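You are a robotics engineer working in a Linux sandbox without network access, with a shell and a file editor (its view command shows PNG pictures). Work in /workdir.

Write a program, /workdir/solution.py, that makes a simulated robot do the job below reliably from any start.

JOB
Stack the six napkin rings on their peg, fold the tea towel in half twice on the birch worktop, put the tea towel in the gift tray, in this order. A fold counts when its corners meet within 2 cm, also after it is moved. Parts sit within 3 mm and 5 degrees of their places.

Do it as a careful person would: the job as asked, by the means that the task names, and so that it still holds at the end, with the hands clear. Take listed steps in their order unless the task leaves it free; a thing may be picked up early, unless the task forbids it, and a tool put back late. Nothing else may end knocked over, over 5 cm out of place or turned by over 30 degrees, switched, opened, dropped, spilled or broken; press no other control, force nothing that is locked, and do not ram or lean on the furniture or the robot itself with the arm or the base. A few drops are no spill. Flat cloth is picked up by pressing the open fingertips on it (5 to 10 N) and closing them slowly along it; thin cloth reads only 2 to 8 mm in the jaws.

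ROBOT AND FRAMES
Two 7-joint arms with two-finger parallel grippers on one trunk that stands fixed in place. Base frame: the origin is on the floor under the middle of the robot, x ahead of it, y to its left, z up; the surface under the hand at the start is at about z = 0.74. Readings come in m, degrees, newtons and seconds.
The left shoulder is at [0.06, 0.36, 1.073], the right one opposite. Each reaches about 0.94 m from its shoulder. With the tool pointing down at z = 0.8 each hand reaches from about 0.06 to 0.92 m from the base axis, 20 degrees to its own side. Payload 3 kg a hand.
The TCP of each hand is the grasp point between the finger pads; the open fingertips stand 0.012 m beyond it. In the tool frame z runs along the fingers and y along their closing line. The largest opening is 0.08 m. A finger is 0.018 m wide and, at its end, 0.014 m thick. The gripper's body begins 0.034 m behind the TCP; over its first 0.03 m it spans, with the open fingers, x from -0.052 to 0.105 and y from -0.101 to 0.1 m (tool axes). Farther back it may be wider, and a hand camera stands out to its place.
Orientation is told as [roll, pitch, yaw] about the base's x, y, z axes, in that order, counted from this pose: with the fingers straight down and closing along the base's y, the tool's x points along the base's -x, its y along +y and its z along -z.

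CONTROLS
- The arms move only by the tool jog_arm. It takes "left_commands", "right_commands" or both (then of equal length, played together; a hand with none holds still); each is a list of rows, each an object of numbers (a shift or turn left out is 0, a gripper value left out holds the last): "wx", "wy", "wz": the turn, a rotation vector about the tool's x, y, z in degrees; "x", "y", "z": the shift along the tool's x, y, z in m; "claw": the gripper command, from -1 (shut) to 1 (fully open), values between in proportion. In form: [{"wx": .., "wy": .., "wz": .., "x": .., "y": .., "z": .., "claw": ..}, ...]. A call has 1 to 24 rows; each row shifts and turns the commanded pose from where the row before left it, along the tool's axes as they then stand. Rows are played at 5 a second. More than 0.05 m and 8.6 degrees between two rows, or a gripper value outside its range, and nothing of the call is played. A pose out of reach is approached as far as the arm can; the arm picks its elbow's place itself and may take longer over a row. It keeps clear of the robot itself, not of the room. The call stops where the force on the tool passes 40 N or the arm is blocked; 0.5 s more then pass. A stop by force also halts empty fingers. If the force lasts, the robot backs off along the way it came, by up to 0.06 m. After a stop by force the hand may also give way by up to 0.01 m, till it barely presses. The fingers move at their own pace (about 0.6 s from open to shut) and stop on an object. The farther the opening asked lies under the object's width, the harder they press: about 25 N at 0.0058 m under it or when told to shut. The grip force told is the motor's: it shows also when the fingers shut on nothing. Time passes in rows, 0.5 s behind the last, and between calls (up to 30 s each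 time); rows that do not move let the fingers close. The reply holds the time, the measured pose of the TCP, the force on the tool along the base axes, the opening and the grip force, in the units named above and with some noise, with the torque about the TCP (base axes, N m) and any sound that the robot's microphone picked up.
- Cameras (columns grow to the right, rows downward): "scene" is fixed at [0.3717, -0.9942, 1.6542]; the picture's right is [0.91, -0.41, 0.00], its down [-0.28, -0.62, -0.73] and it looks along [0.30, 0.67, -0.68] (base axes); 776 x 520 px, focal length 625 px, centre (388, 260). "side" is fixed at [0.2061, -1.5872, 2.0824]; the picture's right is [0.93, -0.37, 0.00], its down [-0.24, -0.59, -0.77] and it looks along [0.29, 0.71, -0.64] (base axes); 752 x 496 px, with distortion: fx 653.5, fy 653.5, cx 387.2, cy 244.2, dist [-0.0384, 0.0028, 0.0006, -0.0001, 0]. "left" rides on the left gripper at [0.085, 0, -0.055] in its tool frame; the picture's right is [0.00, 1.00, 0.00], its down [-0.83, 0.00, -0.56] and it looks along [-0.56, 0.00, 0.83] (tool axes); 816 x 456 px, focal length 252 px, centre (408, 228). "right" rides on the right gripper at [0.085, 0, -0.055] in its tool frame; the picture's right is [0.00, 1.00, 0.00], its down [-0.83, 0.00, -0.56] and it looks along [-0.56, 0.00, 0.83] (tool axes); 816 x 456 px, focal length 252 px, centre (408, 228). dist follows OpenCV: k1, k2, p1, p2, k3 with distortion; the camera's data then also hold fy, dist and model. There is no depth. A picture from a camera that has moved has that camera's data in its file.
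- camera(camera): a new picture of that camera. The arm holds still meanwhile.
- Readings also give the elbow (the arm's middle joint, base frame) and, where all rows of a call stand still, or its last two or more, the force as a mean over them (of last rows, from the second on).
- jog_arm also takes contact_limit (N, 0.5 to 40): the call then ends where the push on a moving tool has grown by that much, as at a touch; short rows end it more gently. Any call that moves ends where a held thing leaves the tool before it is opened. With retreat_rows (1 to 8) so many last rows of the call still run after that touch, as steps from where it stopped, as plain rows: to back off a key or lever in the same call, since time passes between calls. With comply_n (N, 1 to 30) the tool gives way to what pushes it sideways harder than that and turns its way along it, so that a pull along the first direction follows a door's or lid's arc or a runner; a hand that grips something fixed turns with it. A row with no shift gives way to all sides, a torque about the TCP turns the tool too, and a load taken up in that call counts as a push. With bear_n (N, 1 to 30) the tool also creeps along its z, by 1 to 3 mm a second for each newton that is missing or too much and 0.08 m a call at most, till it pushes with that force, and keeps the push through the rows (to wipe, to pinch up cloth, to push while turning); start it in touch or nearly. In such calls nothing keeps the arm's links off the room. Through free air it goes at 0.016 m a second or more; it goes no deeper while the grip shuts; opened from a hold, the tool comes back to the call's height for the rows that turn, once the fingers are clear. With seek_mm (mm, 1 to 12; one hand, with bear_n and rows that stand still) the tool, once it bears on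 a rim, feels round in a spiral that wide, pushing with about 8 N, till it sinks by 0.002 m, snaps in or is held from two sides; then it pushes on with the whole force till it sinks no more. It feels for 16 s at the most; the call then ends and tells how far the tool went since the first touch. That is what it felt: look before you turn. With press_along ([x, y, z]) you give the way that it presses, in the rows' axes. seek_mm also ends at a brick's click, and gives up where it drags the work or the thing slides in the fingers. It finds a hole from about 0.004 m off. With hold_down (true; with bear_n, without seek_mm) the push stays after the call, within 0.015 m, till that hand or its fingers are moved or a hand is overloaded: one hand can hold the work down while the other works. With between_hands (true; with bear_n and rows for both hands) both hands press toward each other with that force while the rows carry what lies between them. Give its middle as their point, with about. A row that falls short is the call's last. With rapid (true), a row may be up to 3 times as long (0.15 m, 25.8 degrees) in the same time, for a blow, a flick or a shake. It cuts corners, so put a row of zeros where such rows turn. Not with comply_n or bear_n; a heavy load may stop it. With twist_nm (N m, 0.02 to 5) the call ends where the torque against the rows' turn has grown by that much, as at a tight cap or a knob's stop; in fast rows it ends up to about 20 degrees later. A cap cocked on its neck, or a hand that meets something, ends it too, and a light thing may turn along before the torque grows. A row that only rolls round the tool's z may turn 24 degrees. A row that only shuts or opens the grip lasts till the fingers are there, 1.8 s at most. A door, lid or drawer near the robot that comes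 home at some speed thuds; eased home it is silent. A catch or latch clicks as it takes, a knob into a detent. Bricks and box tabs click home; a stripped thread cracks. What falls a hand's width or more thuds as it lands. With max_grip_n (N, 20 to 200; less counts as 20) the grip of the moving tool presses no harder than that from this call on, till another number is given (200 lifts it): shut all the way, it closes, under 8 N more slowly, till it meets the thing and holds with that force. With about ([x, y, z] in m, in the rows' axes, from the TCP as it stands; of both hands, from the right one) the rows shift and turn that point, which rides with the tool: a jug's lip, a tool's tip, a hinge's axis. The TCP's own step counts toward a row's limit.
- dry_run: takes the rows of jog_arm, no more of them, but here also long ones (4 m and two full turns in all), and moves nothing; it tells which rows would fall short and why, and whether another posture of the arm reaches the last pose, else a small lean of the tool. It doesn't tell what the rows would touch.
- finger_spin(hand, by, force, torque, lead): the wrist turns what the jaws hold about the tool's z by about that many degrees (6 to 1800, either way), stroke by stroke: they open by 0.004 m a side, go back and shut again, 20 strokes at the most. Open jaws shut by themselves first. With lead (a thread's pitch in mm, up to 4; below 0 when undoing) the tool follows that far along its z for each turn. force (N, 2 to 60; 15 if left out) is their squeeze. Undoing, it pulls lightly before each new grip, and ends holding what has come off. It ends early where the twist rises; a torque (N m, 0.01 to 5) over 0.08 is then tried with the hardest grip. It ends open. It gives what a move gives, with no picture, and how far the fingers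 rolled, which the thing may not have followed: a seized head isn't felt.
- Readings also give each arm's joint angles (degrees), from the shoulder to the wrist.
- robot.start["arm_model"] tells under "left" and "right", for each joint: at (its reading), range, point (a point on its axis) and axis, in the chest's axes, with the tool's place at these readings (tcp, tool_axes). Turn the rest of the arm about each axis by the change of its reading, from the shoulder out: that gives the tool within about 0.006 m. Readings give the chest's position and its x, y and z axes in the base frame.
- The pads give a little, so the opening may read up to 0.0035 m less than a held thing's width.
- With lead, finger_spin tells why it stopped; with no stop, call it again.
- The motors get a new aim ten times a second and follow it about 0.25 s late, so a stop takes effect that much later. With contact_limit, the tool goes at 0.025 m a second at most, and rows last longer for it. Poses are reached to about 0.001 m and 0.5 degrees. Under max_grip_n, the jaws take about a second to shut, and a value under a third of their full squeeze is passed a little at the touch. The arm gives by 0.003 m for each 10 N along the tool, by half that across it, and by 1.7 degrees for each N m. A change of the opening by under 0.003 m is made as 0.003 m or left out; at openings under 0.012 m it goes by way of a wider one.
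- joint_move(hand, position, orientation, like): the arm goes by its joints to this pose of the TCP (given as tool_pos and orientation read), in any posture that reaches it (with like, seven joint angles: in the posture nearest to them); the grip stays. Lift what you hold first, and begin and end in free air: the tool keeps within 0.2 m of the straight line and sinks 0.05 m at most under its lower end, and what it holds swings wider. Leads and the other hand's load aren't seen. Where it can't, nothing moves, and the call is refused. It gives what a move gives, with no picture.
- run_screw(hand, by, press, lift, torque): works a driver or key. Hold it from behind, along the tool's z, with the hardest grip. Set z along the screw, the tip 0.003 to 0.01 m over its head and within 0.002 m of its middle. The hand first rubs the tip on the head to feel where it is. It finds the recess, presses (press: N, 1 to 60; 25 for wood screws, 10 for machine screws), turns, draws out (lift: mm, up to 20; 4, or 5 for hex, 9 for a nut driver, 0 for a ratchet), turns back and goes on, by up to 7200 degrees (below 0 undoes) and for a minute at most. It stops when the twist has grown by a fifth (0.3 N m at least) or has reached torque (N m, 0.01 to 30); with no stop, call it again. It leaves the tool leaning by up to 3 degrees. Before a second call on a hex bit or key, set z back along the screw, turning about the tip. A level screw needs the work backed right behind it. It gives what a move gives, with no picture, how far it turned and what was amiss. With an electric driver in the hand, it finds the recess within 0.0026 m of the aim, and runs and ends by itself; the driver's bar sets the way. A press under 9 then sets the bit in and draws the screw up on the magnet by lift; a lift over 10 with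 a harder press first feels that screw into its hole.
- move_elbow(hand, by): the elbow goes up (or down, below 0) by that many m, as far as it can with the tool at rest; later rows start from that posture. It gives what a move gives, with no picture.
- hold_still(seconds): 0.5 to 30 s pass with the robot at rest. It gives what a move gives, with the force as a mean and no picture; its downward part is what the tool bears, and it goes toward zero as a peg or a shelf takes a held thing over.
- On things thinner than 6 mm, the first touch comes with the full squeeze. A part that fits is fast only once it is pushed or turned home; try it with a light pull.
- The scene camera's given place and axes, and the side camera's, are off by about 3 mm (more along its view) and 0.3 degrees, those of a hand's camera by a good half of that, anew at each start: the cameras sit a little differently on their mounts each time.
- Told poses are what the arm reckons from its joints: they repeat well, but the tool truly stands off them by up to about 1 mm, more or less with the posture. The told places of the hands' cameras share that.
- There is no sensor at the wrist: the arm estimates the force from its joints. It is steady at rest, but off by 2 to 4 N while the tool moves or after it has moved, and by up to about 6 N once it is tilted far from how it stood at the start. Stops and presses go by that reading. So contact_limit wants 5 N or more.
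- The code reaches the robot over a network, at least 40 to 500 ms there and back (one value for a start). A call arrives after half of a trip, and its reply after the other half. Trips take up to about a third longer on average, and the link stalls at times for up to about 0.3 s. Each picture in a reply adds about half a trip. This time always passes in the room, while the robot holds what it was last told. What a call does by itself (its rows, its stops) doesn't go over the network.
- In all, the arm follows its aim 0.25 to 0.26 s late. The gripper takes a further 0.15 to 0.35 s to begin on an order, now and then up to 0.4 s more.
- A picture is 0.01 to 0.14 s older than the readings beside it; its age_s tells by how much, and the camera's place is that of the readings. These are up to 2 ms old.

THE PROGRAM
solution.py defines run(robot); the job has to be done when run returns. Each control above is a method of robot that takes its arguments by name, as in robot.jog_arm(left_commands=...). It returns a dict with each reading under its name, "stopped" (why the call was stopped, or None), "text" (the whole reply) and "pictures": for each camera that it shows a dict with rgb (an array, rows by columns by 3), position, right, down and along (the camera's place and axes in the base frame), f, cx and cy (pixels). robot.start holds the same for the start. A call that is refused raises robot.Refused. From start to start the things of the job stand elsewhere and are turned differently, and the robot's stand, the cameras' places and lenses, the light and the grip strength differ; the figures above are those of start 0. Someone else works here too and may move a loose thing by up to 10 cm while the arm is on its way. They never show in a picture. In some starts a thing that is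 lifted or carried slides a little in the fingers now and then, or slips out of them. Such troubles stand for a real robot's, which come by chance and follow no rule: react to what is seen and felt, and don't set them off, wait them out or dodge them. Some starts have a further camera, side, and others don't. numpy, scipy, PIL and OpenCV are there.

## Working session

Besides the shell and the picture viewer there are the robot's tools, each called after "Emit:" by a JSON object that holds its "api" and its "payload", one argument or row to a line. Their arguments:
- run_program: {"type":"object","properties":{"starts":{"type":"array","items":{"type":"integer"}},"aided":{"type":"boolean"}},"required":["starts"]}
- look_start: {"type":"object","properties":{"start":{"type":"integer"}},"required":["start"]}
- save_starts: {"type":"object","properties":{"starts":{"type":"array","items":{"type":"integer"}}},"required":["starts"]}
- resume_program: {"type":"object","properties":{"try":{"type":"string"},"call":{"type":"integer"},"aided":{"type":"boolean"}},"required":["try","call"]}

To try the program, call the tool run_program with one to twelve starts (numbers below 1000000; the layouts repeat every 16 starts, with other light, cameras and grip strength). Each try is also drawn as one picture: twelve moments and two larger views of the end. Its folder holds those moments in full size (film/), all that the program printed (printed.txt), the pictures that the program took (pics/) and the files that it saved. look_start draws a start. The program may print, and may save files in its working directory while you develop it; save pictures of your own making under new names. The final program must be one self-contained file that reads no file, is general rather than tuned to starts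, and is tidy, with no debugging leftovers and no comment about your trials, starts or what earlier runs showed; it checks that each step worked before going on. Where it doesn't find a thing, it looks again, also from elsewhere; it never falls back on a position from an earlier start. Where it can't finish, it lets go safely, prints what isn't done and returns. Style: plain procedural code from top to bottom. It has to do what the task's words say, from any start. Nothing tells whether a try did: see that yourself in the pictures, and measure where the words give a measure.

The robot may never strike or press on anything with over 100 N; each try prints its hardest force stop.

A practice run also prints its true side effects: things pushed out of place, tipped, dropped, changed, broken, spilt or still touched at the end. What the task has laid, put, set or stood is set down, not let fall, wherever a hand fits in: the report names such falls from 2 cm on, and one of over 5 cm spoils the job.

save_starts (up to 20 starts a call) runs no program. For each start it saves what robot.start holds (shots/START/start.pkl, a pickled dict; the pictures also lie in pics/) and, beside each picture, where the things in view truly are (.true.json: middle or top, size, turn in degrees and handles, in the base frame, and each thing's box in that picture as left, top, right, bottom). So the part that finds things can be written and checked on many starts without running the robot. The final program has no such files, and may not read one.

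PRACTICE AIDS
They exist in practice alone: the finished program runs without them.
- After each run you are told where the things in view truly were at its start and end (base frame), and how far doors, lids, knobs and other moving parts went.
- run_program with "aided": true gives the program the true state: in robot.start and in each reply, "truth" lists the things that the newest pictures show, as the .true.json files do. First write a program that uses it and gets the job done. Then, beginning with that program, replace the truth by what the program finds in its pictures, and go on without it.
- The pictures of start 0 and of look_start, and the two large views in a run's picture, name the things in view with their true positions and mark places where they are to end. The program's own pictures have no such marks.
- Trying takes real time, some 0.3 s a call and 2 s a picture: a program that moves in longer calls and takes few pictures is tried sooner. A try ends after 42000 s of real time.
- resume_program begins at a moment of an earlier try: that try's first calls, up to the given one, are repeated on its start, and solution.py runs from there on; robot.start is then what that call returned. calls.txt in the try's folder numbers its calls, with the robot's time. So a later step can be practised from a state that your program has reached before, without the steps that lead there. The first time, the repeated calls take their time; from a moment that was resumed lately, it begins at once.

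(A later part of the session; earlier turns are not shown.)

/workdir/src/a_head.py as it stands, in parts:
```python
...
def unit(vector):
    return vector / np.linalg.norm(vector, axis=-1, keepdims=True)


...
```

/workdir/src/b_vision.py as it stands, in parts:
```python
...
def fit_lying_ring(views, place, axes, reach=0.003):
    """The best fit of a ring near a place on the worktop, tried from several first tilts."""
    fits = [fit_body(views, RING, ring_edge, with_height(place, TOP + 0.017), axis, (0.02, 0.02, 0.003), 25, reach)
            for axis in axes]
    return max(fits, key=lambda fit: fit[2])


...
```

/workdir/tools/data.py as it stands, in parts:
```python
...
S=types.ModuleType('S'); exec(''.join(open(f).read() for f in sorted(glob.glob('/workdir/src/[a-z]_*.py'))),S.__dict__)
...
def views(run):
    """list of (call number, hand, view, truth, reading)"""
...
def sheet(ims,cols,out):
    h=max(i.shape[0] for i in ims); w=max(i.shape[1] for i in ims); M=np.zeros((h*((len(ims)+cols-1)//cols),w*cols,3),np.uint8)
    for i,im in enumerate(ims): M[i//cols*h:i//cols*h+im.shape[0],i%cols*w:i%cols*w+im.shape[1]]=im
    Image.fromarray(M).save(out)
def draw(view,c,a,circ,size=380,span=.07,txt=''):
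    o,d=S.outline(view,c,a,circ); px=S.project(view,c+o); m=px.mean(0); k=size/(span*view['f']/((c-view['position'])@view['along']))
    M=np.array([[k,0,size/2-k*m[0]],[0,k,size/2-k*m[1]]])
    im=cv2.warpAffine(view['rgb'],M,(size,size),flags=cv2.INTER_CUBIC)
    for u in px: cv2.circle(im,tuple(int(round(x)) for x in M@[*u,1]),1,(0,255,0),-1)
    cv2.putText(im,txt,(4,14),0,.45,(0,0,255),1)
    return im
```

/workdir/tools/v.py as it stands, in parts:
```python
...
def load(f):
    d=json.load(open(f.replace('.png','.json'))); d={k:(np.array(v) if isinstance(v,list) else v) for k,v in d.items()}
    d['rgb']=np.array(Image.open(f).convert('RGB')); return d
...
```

View /workdir/view/a.png

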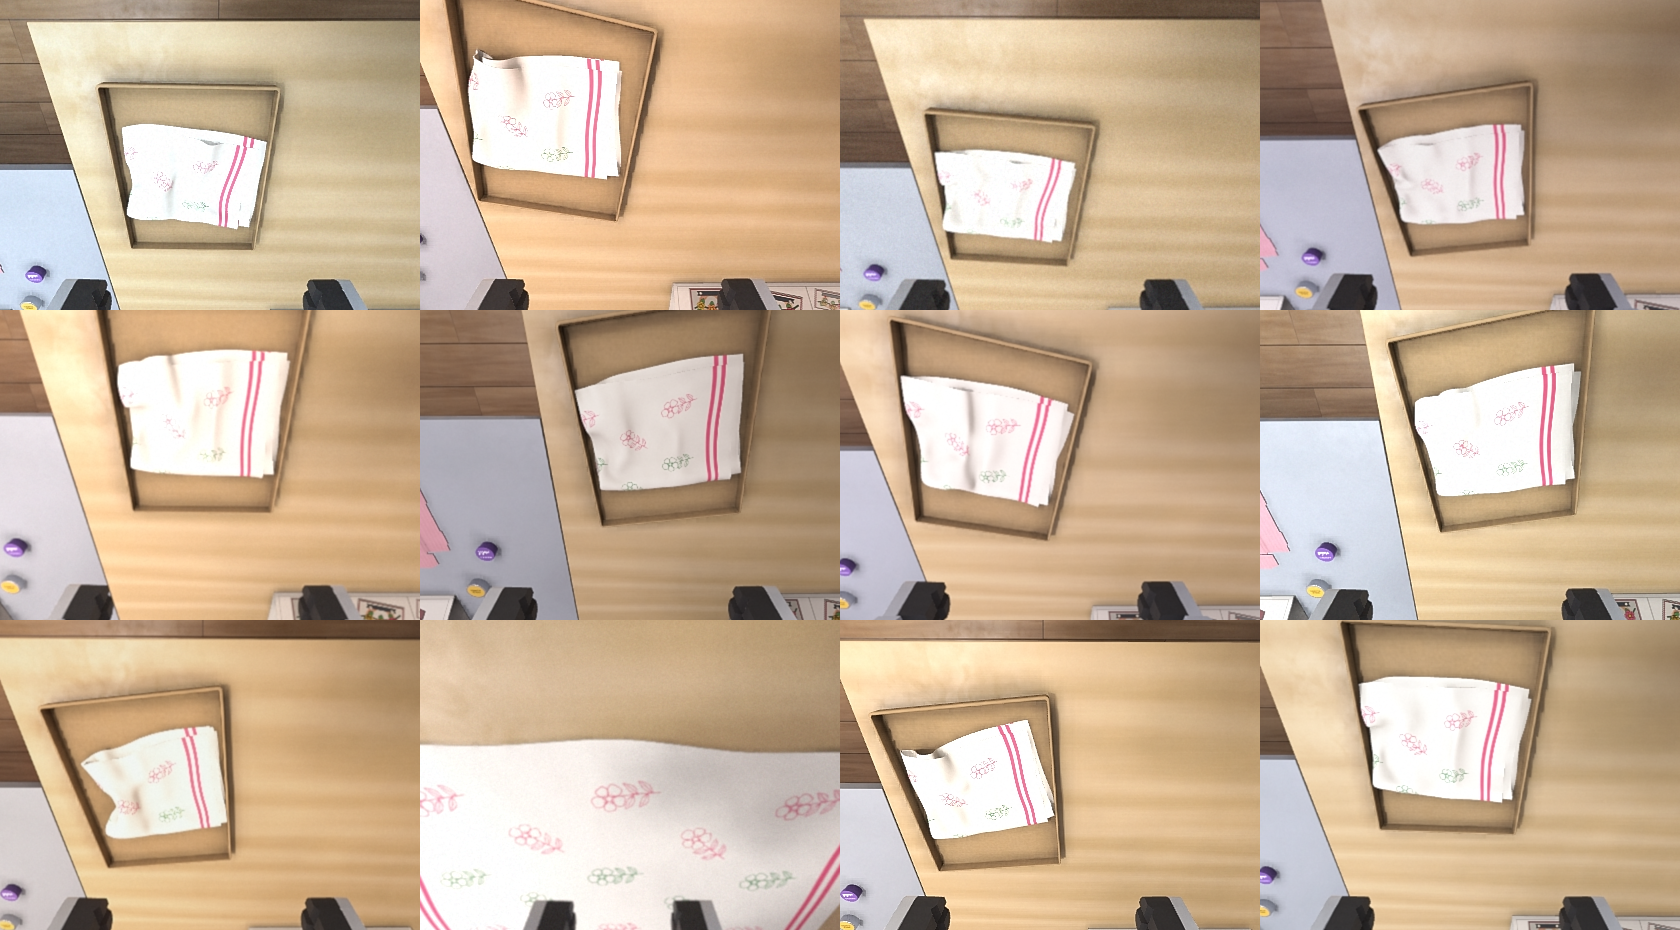

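```bash
cd /workdir && grep -h "Not done" runs/*/printed.txt | sort | uniq -c | sort -rn | cut -c1-220; grep -l "slipped" runs/*/printed.txt; echo; grep -h "left the tool" runs/0[45]*/dbg.txt | sed -E 's/.*STOP jog_arm (\{[^}]*\}).*/\1/' | sort | uniq -c; grep -h SOUND runs/*/dbg.txt | sed -E 's/^\[[0-9]+ t=[0-9]+\] +//; s/[0-9.]+//g' | cut -c1-150 | sort | uniq -c; sed -n 80,251p src/b_vision.py
```

```text
      4 Not done: folding the towel, putting the towel in the tray, because the towel cannot be carried to its place (None).
      2 Not done: stacking the rings, folding the towel, putting the towel in the tray, because a hand cannot get to its place (stopped in row 2 (left hand): the arm was blocked (forearm on something outside); the comman
      2 Not done: folding the towel, putting the towel in the tray, because a hand cannot get to its place (stopped in row 1 (left hand): the arm was blocked (forearm on something outside); the commanded pose is now the 
      1 Not done: stacking the rings, folding the towel, putting the towel in the tray, because the peg on its board was not found.
      1 Not done: stacking the rings, folding the towel, putting the towel in the tray, because a hand cannot get to its place (None).
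      1 Not done: putting the towel in the tray, because the towel slipped out of the fingers.
      1 Not done: folding the towel, putting the towel in the tray, because a hand cannot get to its place (None).
runs/027_start827/printed.txt

      4 {'bear_n': 10}
      8 {'bear_n': 12}
      3 {'bear_n': 18}
      1 {'bear_n': 22}
      1 {'bear_n': 9}
      7 {}

# ---------------------------------------------------------------- fitting turned bodies

def outline(view, centre, axis, circles):
    """Points on a turned body's outline as seen in a view, and points just off the body beside them."""
    frame = swing(UP, axis)
    eye = (view['position'] - centre) @ frame
    angles = np.radians(np.arange(0, 360, 6))
    spokes = np.stack([np.cos(angles), np.sin(angles)], axis=-1)
    points, beside = [], []
    for radius, height, side in circles:
        others = circles[circles[:, 2] == side]
        stretch = (others[:, 1] - eye[2]) / (height - eye[2])
        crossing = eye[:2] + stretch[:, None, None] * (radius * spokes - eye[:2])
        margin = side * (np.linalg.norm(crossing, axis=-1) - others[:, :1])
        free = spokes[(margin > -1e-6).all(axis=0)]
        points.append(with_height(radius * free, height))
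        beside.append(np.stack([with_height(free * side, 0.0), with_height(free[:, ::-1] * [-1, 1], 0.0)], axis=1))
    return np.concatenate(points) @ frame.T, np.concatenate(beside) @ frame.T


def outline_pixels(view, centre, offsets, directions):
    """Pixel places of outline points and the outward normals there."""
    pixels = project(view, centre + offsets)
    outward, along = (project(view, centre + offsets + 1e-4 * directions[:, k]) - pixels for k in (0, 1))
    normals = unit(along[:, ::-1] * [-1, 1] + 1e-12)
    return pixels, normals * np.sign((normals * outward).sum(axis=1, keepdims=True))


def ring_edge(view, inner, outer):
    return np.maximum(np.minimum(sample(view['red'], inner), 0.5) - np.minimum(sample(view['red'], outer), 0.5), 0) / 0.15


def peg_edge(view, inner, outer):
    light = sample(view['light'], inner) - sample(view['light'], outer)
    pale = sample(view['pale'], inner) - sample(view['pale'], outer)
    return np.hypot(light, 2.0 * np.minimum(pale, 0)) / 0.1


def fit_body(views, circles, edge, centre, axis, slack, tilt_slack, reach):
    """Fit a turned body's outline to the edges in some views.

    The fit starts from centre and axis and is held to them within slack (per axis) and tilt_slack;
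    reach is how far off the start may be. Returns centre, axis and the share of the outline found.
    """
    start, start_axis = np.array(centre, float), np.array(axis, float)
    centre, axis, swell = start.copy(), start_axis.copy(), 0.0
    hold = 1.0 / np.array([*slack, *np.radians([tilt_slack] * 2), 0.5])
    found = 0.0
    for shrink in (1.0, 1.0, 0.7, 0.7, 0.5, 0.35, 0.25, 0.2, 0.15, 0.1, 0.1):
        frame = swing(UP, axis)
        rows, gaps, hits = [np.diag(hold)], [hold * [*(start - centre), *(start_axis @ frame[:, :2]), -swell]], []
        for view in views:
            offsets, directions = outline(view, centre, axis, circles)
            pixels, normals = outline_pixels(view, centre, offsets, directions)
            usable = in_sight(view, pixels)
            if usable.sum() < 10:
                continue
            offsets, pixels, normals = offsets[usable], pixels[usable], normals[usable]
            spread = max(1.2, shrink * reach * view['f'] / ((centre - view['position']) @ view['along']))
            steps = np.linspace(-2.5, 2.5, 51) * spread
            line = pixels[:, None] + (swell + steps)[None, :, None] * normals[:, None]
            strength = edge(view, line - normals[:, None], line + normals[:, None])
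            best = np.argmax(strength * np.exp(-0.5 * (steps / (1.5 * spread)) ** 2), axis=1)
            gap, sure = steps[best], np.minimum(strength[np.arange(len(best)), best], 1.0)
            moves = [np.broadcast_to(e, offsets.shape) for e in np.eye(3)]
            moves += [np.cross(np.cross(axis, frame[:, k]), offsets) for k in (0, 1)]
            slopes = [((project(view, centre + offsets + 1e-4 * m) - pixels) * normals).sum(axis=1) / 1e-4 for m in moves]
            weight = 0.5 * sure / np.sqrt(spread * (1 + (gap / (0.6 * spread)) ** 2))
            rows.append(np.stack(slopes + [np.ones(len(gap))], axis=1) * weight[:, None])
            gaps.append(gap * weight)
            hits.append((sure > 0.5) & (np.abs(gap) < 1.5))
        if not hits:
            return centre, axis, 0.0
        step = np.linalg.lstsq(np.concatenate(rows), np.concatenate(gaps), rcond=None)[0]
        centre, axis, swell = centre + step[:3], unit(axis + frame[:, :2] @ step[3:5]), swell + step[5]
        found = np.concatenate(hits).mean()
    return centre, axis, found


# ---------------------------------------------------------------- finding rings and peg

def peaks(score, grid, spacing, floor, count):
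    """The places of the highest local peaks of a score."""
    is_peak = (score == ndimage.maximum_filter(score, spacing)) & (score > floor)
    order = np.argsort(-score[is_peak])[:count]
    return grid[is_peak][order]


def fit_lying_ring(views, place, axes, reach=0.003):
    """The best fit of a ring near a place on the worktop, tried from several first tilts."""
    fits = [fit_body(views, RING, ring_edge, with_height(place, TOP + 0.017), axis, (0.02, 0.02, 0.003), 25, reach)
            for axis in axes]
    return max(fits, key=lambda fit: fit[2])


def find_rings(views, low, high):
    """Centre, axis and quality of the rings that lie between two corners, the surest first."""
    step = 0.002
    grid = plane_grid(low, high, step, TOP + 0.018)
    radius = np.hypot(*np.mgrid[-19:20, -19:20]) * step
    band, around = (radius > 0.016) & (radius < 0.025), (radius > 0.031) & (radius < 0.038)
    score = np.zeros(grid.shape[:2])
    for view in views:
        red, seen = top_view(view, grid, 'red')
        red = np.clip(red / 0.45, 0, 1) * seen
        score = np.maximum(score, cv2.filter2D(red, -1, band / band.sum() - 0.7 * around / around.sum()))
    tilts = [UP] + [unit(np.array([x, y, 2.7])) for x, y in ((1, 0), (-1, 0), (0, 1), (0, -1))]
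    fits = [fit_lying_ring(views, place, tilts) for place in peaks(score, grid, 15, 0.3, 12)]
    rings = []
    for ring in sorted(fits, key=lambda fit: -fit[2]):
        if ring[2] > 0.5 and all(np.linalg.norm(ring[0] - other[0]) > 0.03 for other in rings):
            rings.append(ring)
    return rings


def fit_held_ring(view, centre, axis, hand_axes):
    """The ring between the fingers; if it is not where it is expected, where it may have slid to."""
    best = fit_body([view], RING, ring_edge, centre, axis, (0.005, 0.005, 0.005), 15, 0.002)
    for ahead, aside, tilt in itertools.product((0.0, 0.007), (0.0, -0.007, 0.007), (0, -25, 25)):
        if best[2] > 0.8:
            break
        turn = Rotation.from_rotvec(tilt * hand_axes[:, 1], degrees=True)
        fit = fit_body([view], RING, ring_edge, centre + hand_axes @ [aside, 0, ahead], turn.apply(axis),
                       (0.005, 0.005, 0.005), 15, 0.002)
        best = max(best, fit, key=lambda one: one[2])
    return best


def peg_places(view, low, high, stacked):
    """Places between two corners at which the peg's outline matches the picture, the best first."""
    grid = plane_grid(low, high, 0.003, BOARD_TOP)
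    toward = unit(view['position'][:2] - grid[..., :2])
    across = toward[..., ::-1] * [-1, 1]
    spots = [(FOOT_RADIUS, 0.0, a) for a in (-60, -30, 0, 30, 60)] + [(FOOT_RADIUS, 0.012, a) for a in (-120, -90, 90, 120)]
    spots += [(SHAFT_RADIUS, h, a) for h in (0.07, 0.085, 0.1, 0.112, 0.124) for a in (-90, 90)
              if h > FOOT_HEIGHT + stacked * RING_HEIGHT] + [(0.0125, 0.134, a) for a in (140, 180, 220)]
    score = np.zeros(grid.shape[:2])
    for radius, height, angle in spots:
        spoke = with_height(np.cos(np.radians(angle)) * toward + np.sin(np.radians(angle)) * across, 0.0)
        inner, outer = (project(view, grid + (radius + d) * spoke + height * UP) for d in (-0.003, 0.003))
        wooden = (sample(view['pale'], inner) < 0.12) & (sample(view['red'], inner) < 0.2)
        score += np.minimum(peg_edge(view, inner, outer) / 1.5, 1.0) * wooden * in_sight(view, inner)
    return peaks(score / len(spots), grid, 9, 0.3, 4)


def fit_peg(views, foot, axis, stacked, reach):
    """Foot, axis and quality of the peg with some rings already on it."""
    bare = (PEG[:, 0] == FOOT_RADIUS) | (PEG[:, 1] > FOOT_HEIGHT + stacked * RING_HEIGHT)
    return fit_body(views, PEG[bare], peg_edge, with_height(foot, BOARD_TOP), axis, (0.02, 0.02, 0.0015), 1.5, reach)


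def find_peg(views, low, high, stacked):
    """Foot and axis of the peg, or None."""
    fits = [fit_peg(views, place, UP, stacked, 0.003) for view in views for place in peg_places(view, low, high, stacked)]
    best = max(fits, key=lambda fit: fit[2], default=None)
    return best[:2] if best and best[2] > 0.7 else None


def count_stacked(view, peg):
    """How many rings sit on the peg: the levels, from the foot up, at which the shaft is hidden by red."""
    foot, axis = peg
    toward = unit(view['position'][:2] - foot[:2])
    spokes = with_height([turn2(angle) @ toward for angle in range(-60, 61, 10)], 0.0)
    for level in range(RING_COUNT):
        heights = FOOT_HEIGHT + RING_HEIGHT * (level + np.array([0.45, 0.6, 0.75]))
        pixels = project(view, foot + SHAFT_RADIUS * spokes + heights[:, None, None] * axis)
        if np.mean(sample(view['red'], pixels) > 0.2) < 0.5:
            return level
    return RING_COUNT
```

```bash
cd /workdir && grep -H "left the tool" runs/*/dbg.txt | grep -v bear_n | sed -E 's/the commanded pose[^[]*//' | cut -c1-230; echo; grep -H -A4 "picked None" runs/0[45]*/dbg.txt | grep -c "picked None"; grep -h "in hand" runs/05*/dbg.txt | sed -E 's/.*in hand \(\[([^]]*)\].*/\1/' | awk -F, '{printf "%d ", $3}' | tr ' ' '\n' | sort -n | uniq -c | tr '\n' ' '
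```

```text
runs/016_start7/dbg.txt:[28 t=50] STOP jog_arm {} stopped in row 5 (left hand): the held thing left the tool; [0.6039, 0.4155, 0.8898] [-0.9, 0.0, -1.0] [0.4803, -0.2998, 1.0499] [-0.3, 1.4, -0.1]
runs/022_start334/dbg.txt:[76 t=140] STOP jog_arm {} stopped in row 4 (right hand): the held thing left the tool; [0.5499, 0.2483, 1.051] [-1.6, 0.7, -1.1] [0.5934, -0.1278, 0.7858] [-0.6, 0.0, 0.0]
runs/026_start803/dbg.txt:[45 t=88] STOP jog_arm {} stopped in row 4 (left hand): the held thing left the tool; [0.5725, 0.2338, 0.8534] [-0.4, 1.8, 0.4] [0.4806, -0.3502, 1.0807] [0.1, -0.1, -0.6]
runs/026_start803/dbg.txt:[123 t=222] STOP jog_arm {} stopped in row 4 (left hand): the held thing left the tool; [0.4243, 0.3227, 0.8485] [-2.6, 3.3, -0.4] [0.4806, -0.3498, 1.0808] [0.0, -0.9, -1.2]
runs/026_start804/dbg.txt:[48 t=74] STOP jog_arm {} stopped in row 5 (left hand): the held thing left the tool; [0.4564, 0.3962, 0.8884] [-0.1, 0.2, -0.1] [0.4799, -0.3501, 1.0811] [-0.5, -0.5, 1.4]
runs/026_start804/dbg.txt:[122 t=176] STOP jog_arm {} stopped in row 7 (left hand): the held thing left the tool; [0.4056, 0.2589, 0.9471] [0.3, 0.8, 0.9] [0.4798, -0.3499, 1.0808] [1.5, -0.6, 0.0]
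runs/026_start804/dbg.txt:[154 t=223] STOP jog_arm {} stopped in row 3 (left hand): the held thing left the tool; [0.3962, 0.2838, 0.8202] [0.0, -1.5, -0.8] [0.4797, -0.3498, 1.0808] [-0.7, -1.2, 1.0]
runs/026_start812/dbg.txt:[83 t=133] STOP jog_arm {} stopped in row 4 (left hand): the held thing left the tool; [0.4579, 0.4191, 0.8542] [0.9, 0.1, 2.0] [0.4821, -0.351, 1.0794] [0.6, -0.1, 1.2]
runs/027_start816/dbg.txt:[82 t=135] STOP jog_arm {} stopped in row 7 (left hand): the held thing left the tool; [0.5827, 0.2139, 0.9429] [1.2, 1.2, 0.4] [0.4806, -0.3505, 1.0791] [-0.9, 2.1, -0.7]
runs/027_start823/dbg.txt:[118 t=196] STOP jog_arm {} stopped in row 6 (left hand): the held thing left the tool; [0.3681, 0.3711, 0.8951] [-0.2, -1.8, -0.6] [0.4811, -0.3508, 1.0798] [-1.3, 3.0, -1.8]
runs/027_start827/dbg.txt:[235 t=452] STOP jog_arm {} stopped in row 3 (right hand): the held thing left the tool; [0.5502, 0.2999, 1.0807] [-1.4, -0.9, 0.6] [0.5461, -0.2591, 0.7764] [-1.8, 1.0, -2.0]
runs/029_start878/dbg.txt:[72 t=122] STOP jog_arm {} stopped in row 3 (left hand): the held thing left the tool; [0.6885, 0.1294, 0.7812] [0.0, -0.7, -0.3] [0.6874, -0.0306, 0.7805] [0.3, 2.2, 0.4]
runs/051_start1242/dbg.txt:[100 t=205] STOP jog_arm {} stopped in row 5 (right hand): the held thing left the tool; [0.5496, 0.3002, 1.0805] [1.4, -0.7, 0.3] [0.5247, -0.106, 0.8006] [-0.4, -0.1, -0.9]
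runs/051_start1290/dbg.txt:[100 t=194] STOP jog_arm {} stopped in row 5 (right hand): the held thing left the tool; [0.5505, 0.3, 1.0796] [-0.5, -1.2, -1.6] [0.5269, -0.0711, 0.7829] [0.5, 1.4, -2.1]
runs/051_start1306/dbg.txt:[112 t=207] STOP jog_arm {} stopped in row 4 (right hand): the held thing left the tool; [0.5495, 0.2996, 1.0795] [1.9, -1.2, -0.9] [0.5072, -0.1082, 0.8017] [-0.4, 0.7, 0.9]
runs/051_start1402/dbg.txt:[101 t=194] STOP jog_arm {} stopped in row 2 (right hand): the held thing left the tool; [0.551, 0.2986, 1.0799] [0.1, 1.6, -1.5] [0.513, -0.0827, 0.7637] [-1.7, -0.2, 1.5]
runs/052_start1445/dbg.txt:[111 t=190] STOP jog_arm {} stopped in row 4 (left hand): the held thing left the tool; [0.3373, 0.4342, 0.8493] [0.2, 1.7, 0.8] [0.4809, -0.3495, 1.0803] [1.4, 0.7, 1.6]
runs/052_start1454/dbg.txt:[49 t=78] STOP jog_arm {} stopped in row 4 (left hand): the held thing left the tool; [0.5873, 0.352, 0.8544] [0.5, 1.5, -1.5] [0.4816, -0.3504, 1.0788] [0.8, -1.0, -1.8]
runs/052_start1455/dbg.txt:[120 t=195] STOP jog_arm {} stopped in row 6 (left hand): the held thing left the tool; [0.3467, 0.2318, 0.9016] [0.3, 1.4, 1.0] [0.4799, -0.3493, 1.0791] [-2.7, -0.4, 2.0]

6
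      1 5      17 6      29 7      31 8      15 9      13 10      19 11      11 12       7 13       5 14 
```

```bash
cd /workdir && cat > /tmp/e.py <<'EOF'
import pickle,glob,numpy as np
np.set_printoptions(suppress=True,precision=3,linewidth=200)
L=pickle.load(open('runs/052_start1453/log.pkl','rb'))
for n,name,kw,r in L:
    if 112<=n<=123:
        print(n,name,kw,r.get('t'),r.get('left_tool_pos'),r.get('left_orientation'),r.get('left_force'),[(t['centre'],t.get('tilt')) for t in r.get('truth') or [] if t['name']=='napkin ring' and t['centre'][0]<.6])
EOF
python3 /tmp/e.py; grep -H -B3 -A5 "picked None" runs/05*/dbg.txt runs/04*/dbg.txt | grep -v 1453 | cut -c1-260 | head -50
```

```text
112 jog_arm {} 161.2 [0.6689, 0.3534, 0.934] [3.2, 1.9, 0.0] [0.4, 0.4, 1.0] [([0.426, 0.397, 0.758], 0)]
113 jog_arm {} 162.2 [0.6254, 0.3563, 0.9512] [0.1, 0.0, -0.1] [0.5, 1.0, 0.1] [([0.426, 0.397, 0.758], 0)]
114 camera {'camera': 'left'} None None None None [([0.426, 0.397, 0.758], 0)]
115 jog_arm {} 165.2 [0.4315, 0.4053, 0.8318] [-0.1, 6.9, 50.4] [0.4, -0.4, -0.2] [([0.426, 0.397, 0.758], 0)]
116 camera {'camera': 'left'} None None None None [([0.427, 0.396, 0.758], 0)]
117 jog_arm {} 167.2 [0.4267, 0.3998, 0.7842] [-3.5, 2.6, 49.6] [1.2, -1.4, 1.1] [([0.459, 0.347, 0.758], 0)]
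118 jog_arm {'contact_limit': 8} 168.4 [0.4265, 0.3988, 0.7765] [-3.6, 2.6, 49.6] [-0.3, 0.9, 2.3] [([0.459, 0.347, 0.758], 0)]
119 jog_arm {} 169.9 [0.424, 0.4124, 0.9477] [-3.3, 2.9, 50.1] [1.3, -0.3, -0.5] [([0.459, 0.347, 0.758], 0)]
120 jog_arm {} 171.9 [0.3802, 0.3799, 1.0005] [0.2, 7.9, -0.5] [2.3, -1.1, 0.7] [([0.459, 0.347, 0.758], 0)]
121 camera {'camera': 'left'} None None None None [([0.459, 0.347, 0.758], 0)]
122 jog_arm {} 173.6 [0.5316, 0.2998, 0.9998] [-0.2, 0.4, 0.4] [0.0, 1.5, -0.1] [([0.459, 0.347, 0.758], 0)]
123 camera {'camera': 'left'} None None None None [([0.459, 0.347, 0.758], 0)]
runs/052_start1444/dbg.txt-[97 t=153] count 4
runs/052_start1444/dbg.txt-[99 t=156] joint_move [3.2, 4.0, 3.1, 124.7, -0.2, 51.5, 6.5] [0.1641, 0.3498, 1.3829]
runs/052_start1444/dbg.txt-[99 t=156] grasp [0.375 0.462 0.758] tilt 12 q1.00 err [0.3, 1.3, -0.3] true tilt 0 -> [  0.375   0.463   0.763 -80.     -1.876  11.558] [0.049 8.437]
runs/052_start1444/dbg.txt:[101 t=160] picked None w 0.0638 elbow [0.14, 0.3871, 1.389]
runs/052_start1444/dbg.txt-[104 t=167] joint_move [4.8, 4.0, 1.6, 124.7, -0.2, 51.4, 6.4] [0.164, 0.349, 1.3821]
runs/052_start1444/dbg.txt-[108 t=171] count 4
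runs/052_start1444/dbg.txt-[108 t=171] survey 2 views; edges 0.30000000000000004 0.635 stacked 4 peg [0.6208 0.3989 0.7469] tilt 0.3 err [1.5, 0.0, -1.6] true tilt 0 mount [[0.9, -0.8, -1.6], [0.9, -0.9, -1.7]]
runs/052_start1444/dbg.txt-[108 t=171]      [0.375 0.462 0.758] tilt 10 q0.99 err [-0.0, 1.1, -0.4] true tilt 0
runs/052_start1444/dbg.txt-[108 t=171]      [0.356 0.383 0.758] tilt 13 q0.98 err [0.3, 0.6, 0.0] true tilt 1
runs/052_start1444/dbg.txt-[108 t=171] grasp [0.375 0.462 0.758] tilt 10 q0.99 err [-0.0, 1.1, -0.4] true tilt 0 -> [  0.375   0.463   0.763 -90.     -0.06   10.155] [0.05  9.045]
runs/052_start1444/dbg.txt:[110 t=179] picked None w 0.0638 elbow [0.1412, 0.3861, 1.388]
runs/052_start1444/dbg.txt-[113 t=186] joint_move [8.8, 4.0, -2.5, 124.5, 0.4, 51.6, 5.9] [0.1639, 0.3479, 1.3821]
runs/052_start1444/dbg.txt-[117 t=190] count 4
runs/052_start1444/dbg.txt-[117 t=190] survey 2 views; edges 0.30000000000000004 0.635 stacked 4 peg [0.62   0.3989 0.7472] tilt 0.4 err [0.6, 0.0, -1.3] true tilt 0 mount [[0.9, -0.8, -1.6], [0.9, -0.9, -1.7]]
runs/052_start1444/dbg.txt-[117 t=190]      [0.375 0.462 0.758] tilt 10 q1.00 err [-0.1, 1.1, -0.4] true tilt 0
runs/052_start1444/dbg.txt-[117 t=190]      [0.356 0.382 0.758] tilt 22 q0.98 err [-0.1, 0.5, 0.1] true tilt 1
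runs/052_start1444/dbg.txt-[117 t=190] grasp [0.375 0.462 0.758] tilt 10 q1.00 err [-0.1, 1.1, -0.4] true tilt 0 -> [  0.375   0.463   0.763 -80.     -0.729   9.878] [0.052 8.341]
runs/052_start1444/dbg.txt:[119 t=198] picked None w 0.0638 elbow [0.1399, 0.3859, 1.3889]
runs/052_start1444/dbg.txt-[122 t=206] joint_move [8.7, 4.0, -2.3, 124.7, 0.3, 51.4, 5.9] [0.163, 0.348, 1.3829]
runs/052_start1444/dbg.txt-[126 t=211] count 4
runs/052_start1444/dbg.txt-[126 t=211] survey 2 views; edges 0.30000000000000004 0.635 stacked 4 peg [0.6197 0.3992 0.7475] tilt 0.6 err [-0.0, 0.3, -1.0] true tilt 0 mount [[0.9, -0.8, -1.6], [0.9, -0.9, -1.7]]
runs/052_start1444/dbg.txt-[126 t=211]      [0.375 0.462 0.758] tilt 10 q1.00 err [0.0, 1.2, -0.3] true tilt 0
runs/052_start1444/dbg.txt-[126 t=211]      [0.356 0.383 0.758] tilt 18 q0.97 err [0.0, 1.0, 0.1] true tilt 1
runs/052_start1444/dbg.txt-[126 t=211] grasp [0.375 0.462 0.758] tilt 10 q1.00 err [0.0, 1.2, -0.3] true tilt 0 -> [  0.375   0.463   0.763 -80.     -0.701   9.618] [0.054 8.273]
runs/052_start1444/dbg.txt:[128 t=219] picked None w 0.0638 elbow [0.136, 0.388, 1.389]
runs/052_start1444/dbg.txt-[131 t=226] joint_move [7.8, 4.0, -1.5, 124.6, 0.2, 51.5, 5.9] [0.1641, 0.3477, 1.3819]
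runs/052_start1444/dbg.txt-[135 t=231] count 4
runs/052_start1444/dbg.txt-[135 t=231] survey 2 views; edges 0.30000000000000004 0.635 stacked 4 peg [0.6199 0.3988 0.7476] tilt 0.6 err [0.2, -0.1, -0.9] true tilt 0 mount [[0.9, -0.8, -1.6], [0.9, -0.9, -1.7]]
runs/052_start1444/dbg.txt-[135 t=231]      [0.375 0.462 0.758] tilt 7 q1.00 err [0.3, 1.2, -0.5] true tilt 0
runs/052_start1444/dbg.txt-[135 t=231]      [0.356 0.382 0.758] tilt 21 q0.98 err [0.0, 0.4, 0.1] true tilt 1
--
--
runs/049_start1202/dbg.txt-[116 t=184] count 5
runs/049_start1202/dbg.txt-[116 t=184] grasp [0.289 0.265 0.757] tilt 26 q0.95 err [-0.7, 0.2, 0.4] true tilt 25 -> [ 0.293  0.265  0.768  0.38  19.287 -0.844] [0.054 6.421]
runs/049_start1202/dbg.txt-[118 t=189] grasp [0.29  0.265 0.757] tilt 14 q0.89 err [2.6, 11.2, 1.1] true tilt 20 -> [ 0.293  0.265  0.767  0.2   20.559 -0.592] [0.053 7.362]
runs/049_start1202/dbg.txt:[122 t=197] picked None w 0.0645 elbow [0.1849, 0.3061, 1.37]
runs/049_start1202/dbg.txt-[125 t=202] joint_move [4.6, 3.9, 1.7, 124.6, -0.1, 51.7, 6.5] [0.163, 0.3489, 1.383]
runs/049_start1202/dbg.txt-[129 t=207] count 5
runs/049_start1202/dbg.txt-[129 t=207] survey 2 views; edges 0.25 0.54 stacked 5 peg [0.5701 0.303  0.7485] tilt 0.5 err [-0.4, 0.4, -0.0] true tilt 0 mount [[0.0, 0.5, -0.7], [-0.2, 0.4, -0.3]]
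runs/049_start1202/dbg.txt-[129 t=207]      [0.276 0.18  0.756] tilt 11 q0.92 err [0.9, 4.0, 6.6] true tilt 0
runs/049_start1202/dbg.txt-[129 t=207] grasp [0.276 0.18  0.756] tilt 11 q0.92 err [0.9, 4.0, 6.6] true tilt 0 -> [  0.277   0.18    0.761 -10.     11.217  -2.197] [0.067 5.948]
```

```bash
cd /workdir && grep -A12 "^\[135" runs/052_start1444/dbg.txt | cut -c1-200 | tail -9; cat > /tmp/e.py <<'EOF'
exec(open('tools/data.py').read())
vs=views('052_start1444')
ims=[]
for n,h,w,t,last in vs:
    if n in (101,110,119,128,137,139):
        c=np.array([.375,.462,.758]); f=S.fit_lying_ring([w],c,[S.UP,S.unit(np.array([0,.2,1]))],.004); print(n,f,last['left_tool_pos'],last['left_orientation'])
        ims.append(w['rgb']); ims.append(draw(w,f[0],f[1],S.RING,456))
sheet([np.hstack(ims[i:i+2]) for i in (0,len(ims)-2)],1,'view/a.png')
EOF
python3 /tmp/e.py
```

```text
[143 t=250] peg True [0.6188 0.3982 0.7495] tilt 0.5 err [0.2, -0.5, 1.0] true tilt 0 q0.92
[145 t=251] in hand ([0.6, 0.2, 5.9], array([ 0.08, -0.02, -1.  ]), '[0.62  0.399 0.906] tilt 0 q0.00 err [0.8, -0.2, -1.1] true tilt 1')
[145 t=251]    low peg [0.6186 0.3984 0.75  ] tilt 1.0 err [0.8, -0.3, 1.5] true tilt 0 q0.81
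[150 t=258] peg True [0.6188 0.3987 0.7494] tilt 0.5 err [0.2, 0.1, 0.9] true tilt 0 q0.95
[150 t=258] count 5
[150 t=258] grasp [0.356 0.382 0.758] tilt 21 q0.98 err [0.0, 0.4, 0.1] true tilt 1 -> [ 0.357  0.383  0.767 60.657  4.837  2.509] [0.155 4.017]
[152 t=264] grasp [0.356 0.384 0.757] tilt 3 q0.87 err [-0.2, 1.6, -1.2] true tilt 1 -> [ 0.356  0.384  0.763 49.961  4.294  6.509] [0.141 3.88 ]
[156 t=272] picked ([1.2, -0.0, 6.6], array([ 0.09,  0.01, -1.  ])) w 0.0451 elbow [-0.0171, 0.3598, 1.39]
[158 t=274] in hand ([-0.1, 0.3, 7.8], array([ 0.17, -0.  , -0.99]), '[0.635 0.399 0.945] tilt 10 q0.00 err [2.4, 0.5, -1.7] true tilt 9')
101 (array([0.3748, 0.4618, 0.7576]), array([0.007 , 0.1407, 0.99  ]), np.float64(0.5862068965517241)) [0.3729, 0.4776, 0.8266] [0.1, -11.9, -80.0]
110 (array([0.3755, 0.4612, 0.7577]), array([0.0034, 0.1651, 0.9863]), np.float64(0.5932203389830508)) [0.3745, 0.4746, 0.8261] [0.3, -10.1, -90.0]
119 (array([0.3755, 0.4607, 0.7565]), array([0.0219, 0.1609, 0.9867]), np.float64(0.559322033898305)) [0.3744, 0.4753, 0.8266] [-0.8, -10.2, -80.1]
128 (array([0.3755, 0.4605, 0.7563]), array([0.0387, 0.1656, 0.9854]), np.float64(0.5254237288135594)) [0.3739, 0.475, 0.8283] [-1.3, -9.7, -79.9]
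137 (array([0.3747, 0.4614, 0.7588]), array([-0.0111,  0.0824,  0.9965]), np.float64(0.9152542372881356)) [0.3768, 0.4717, 0.8271] [0.2, 7.7, 79.8]
```

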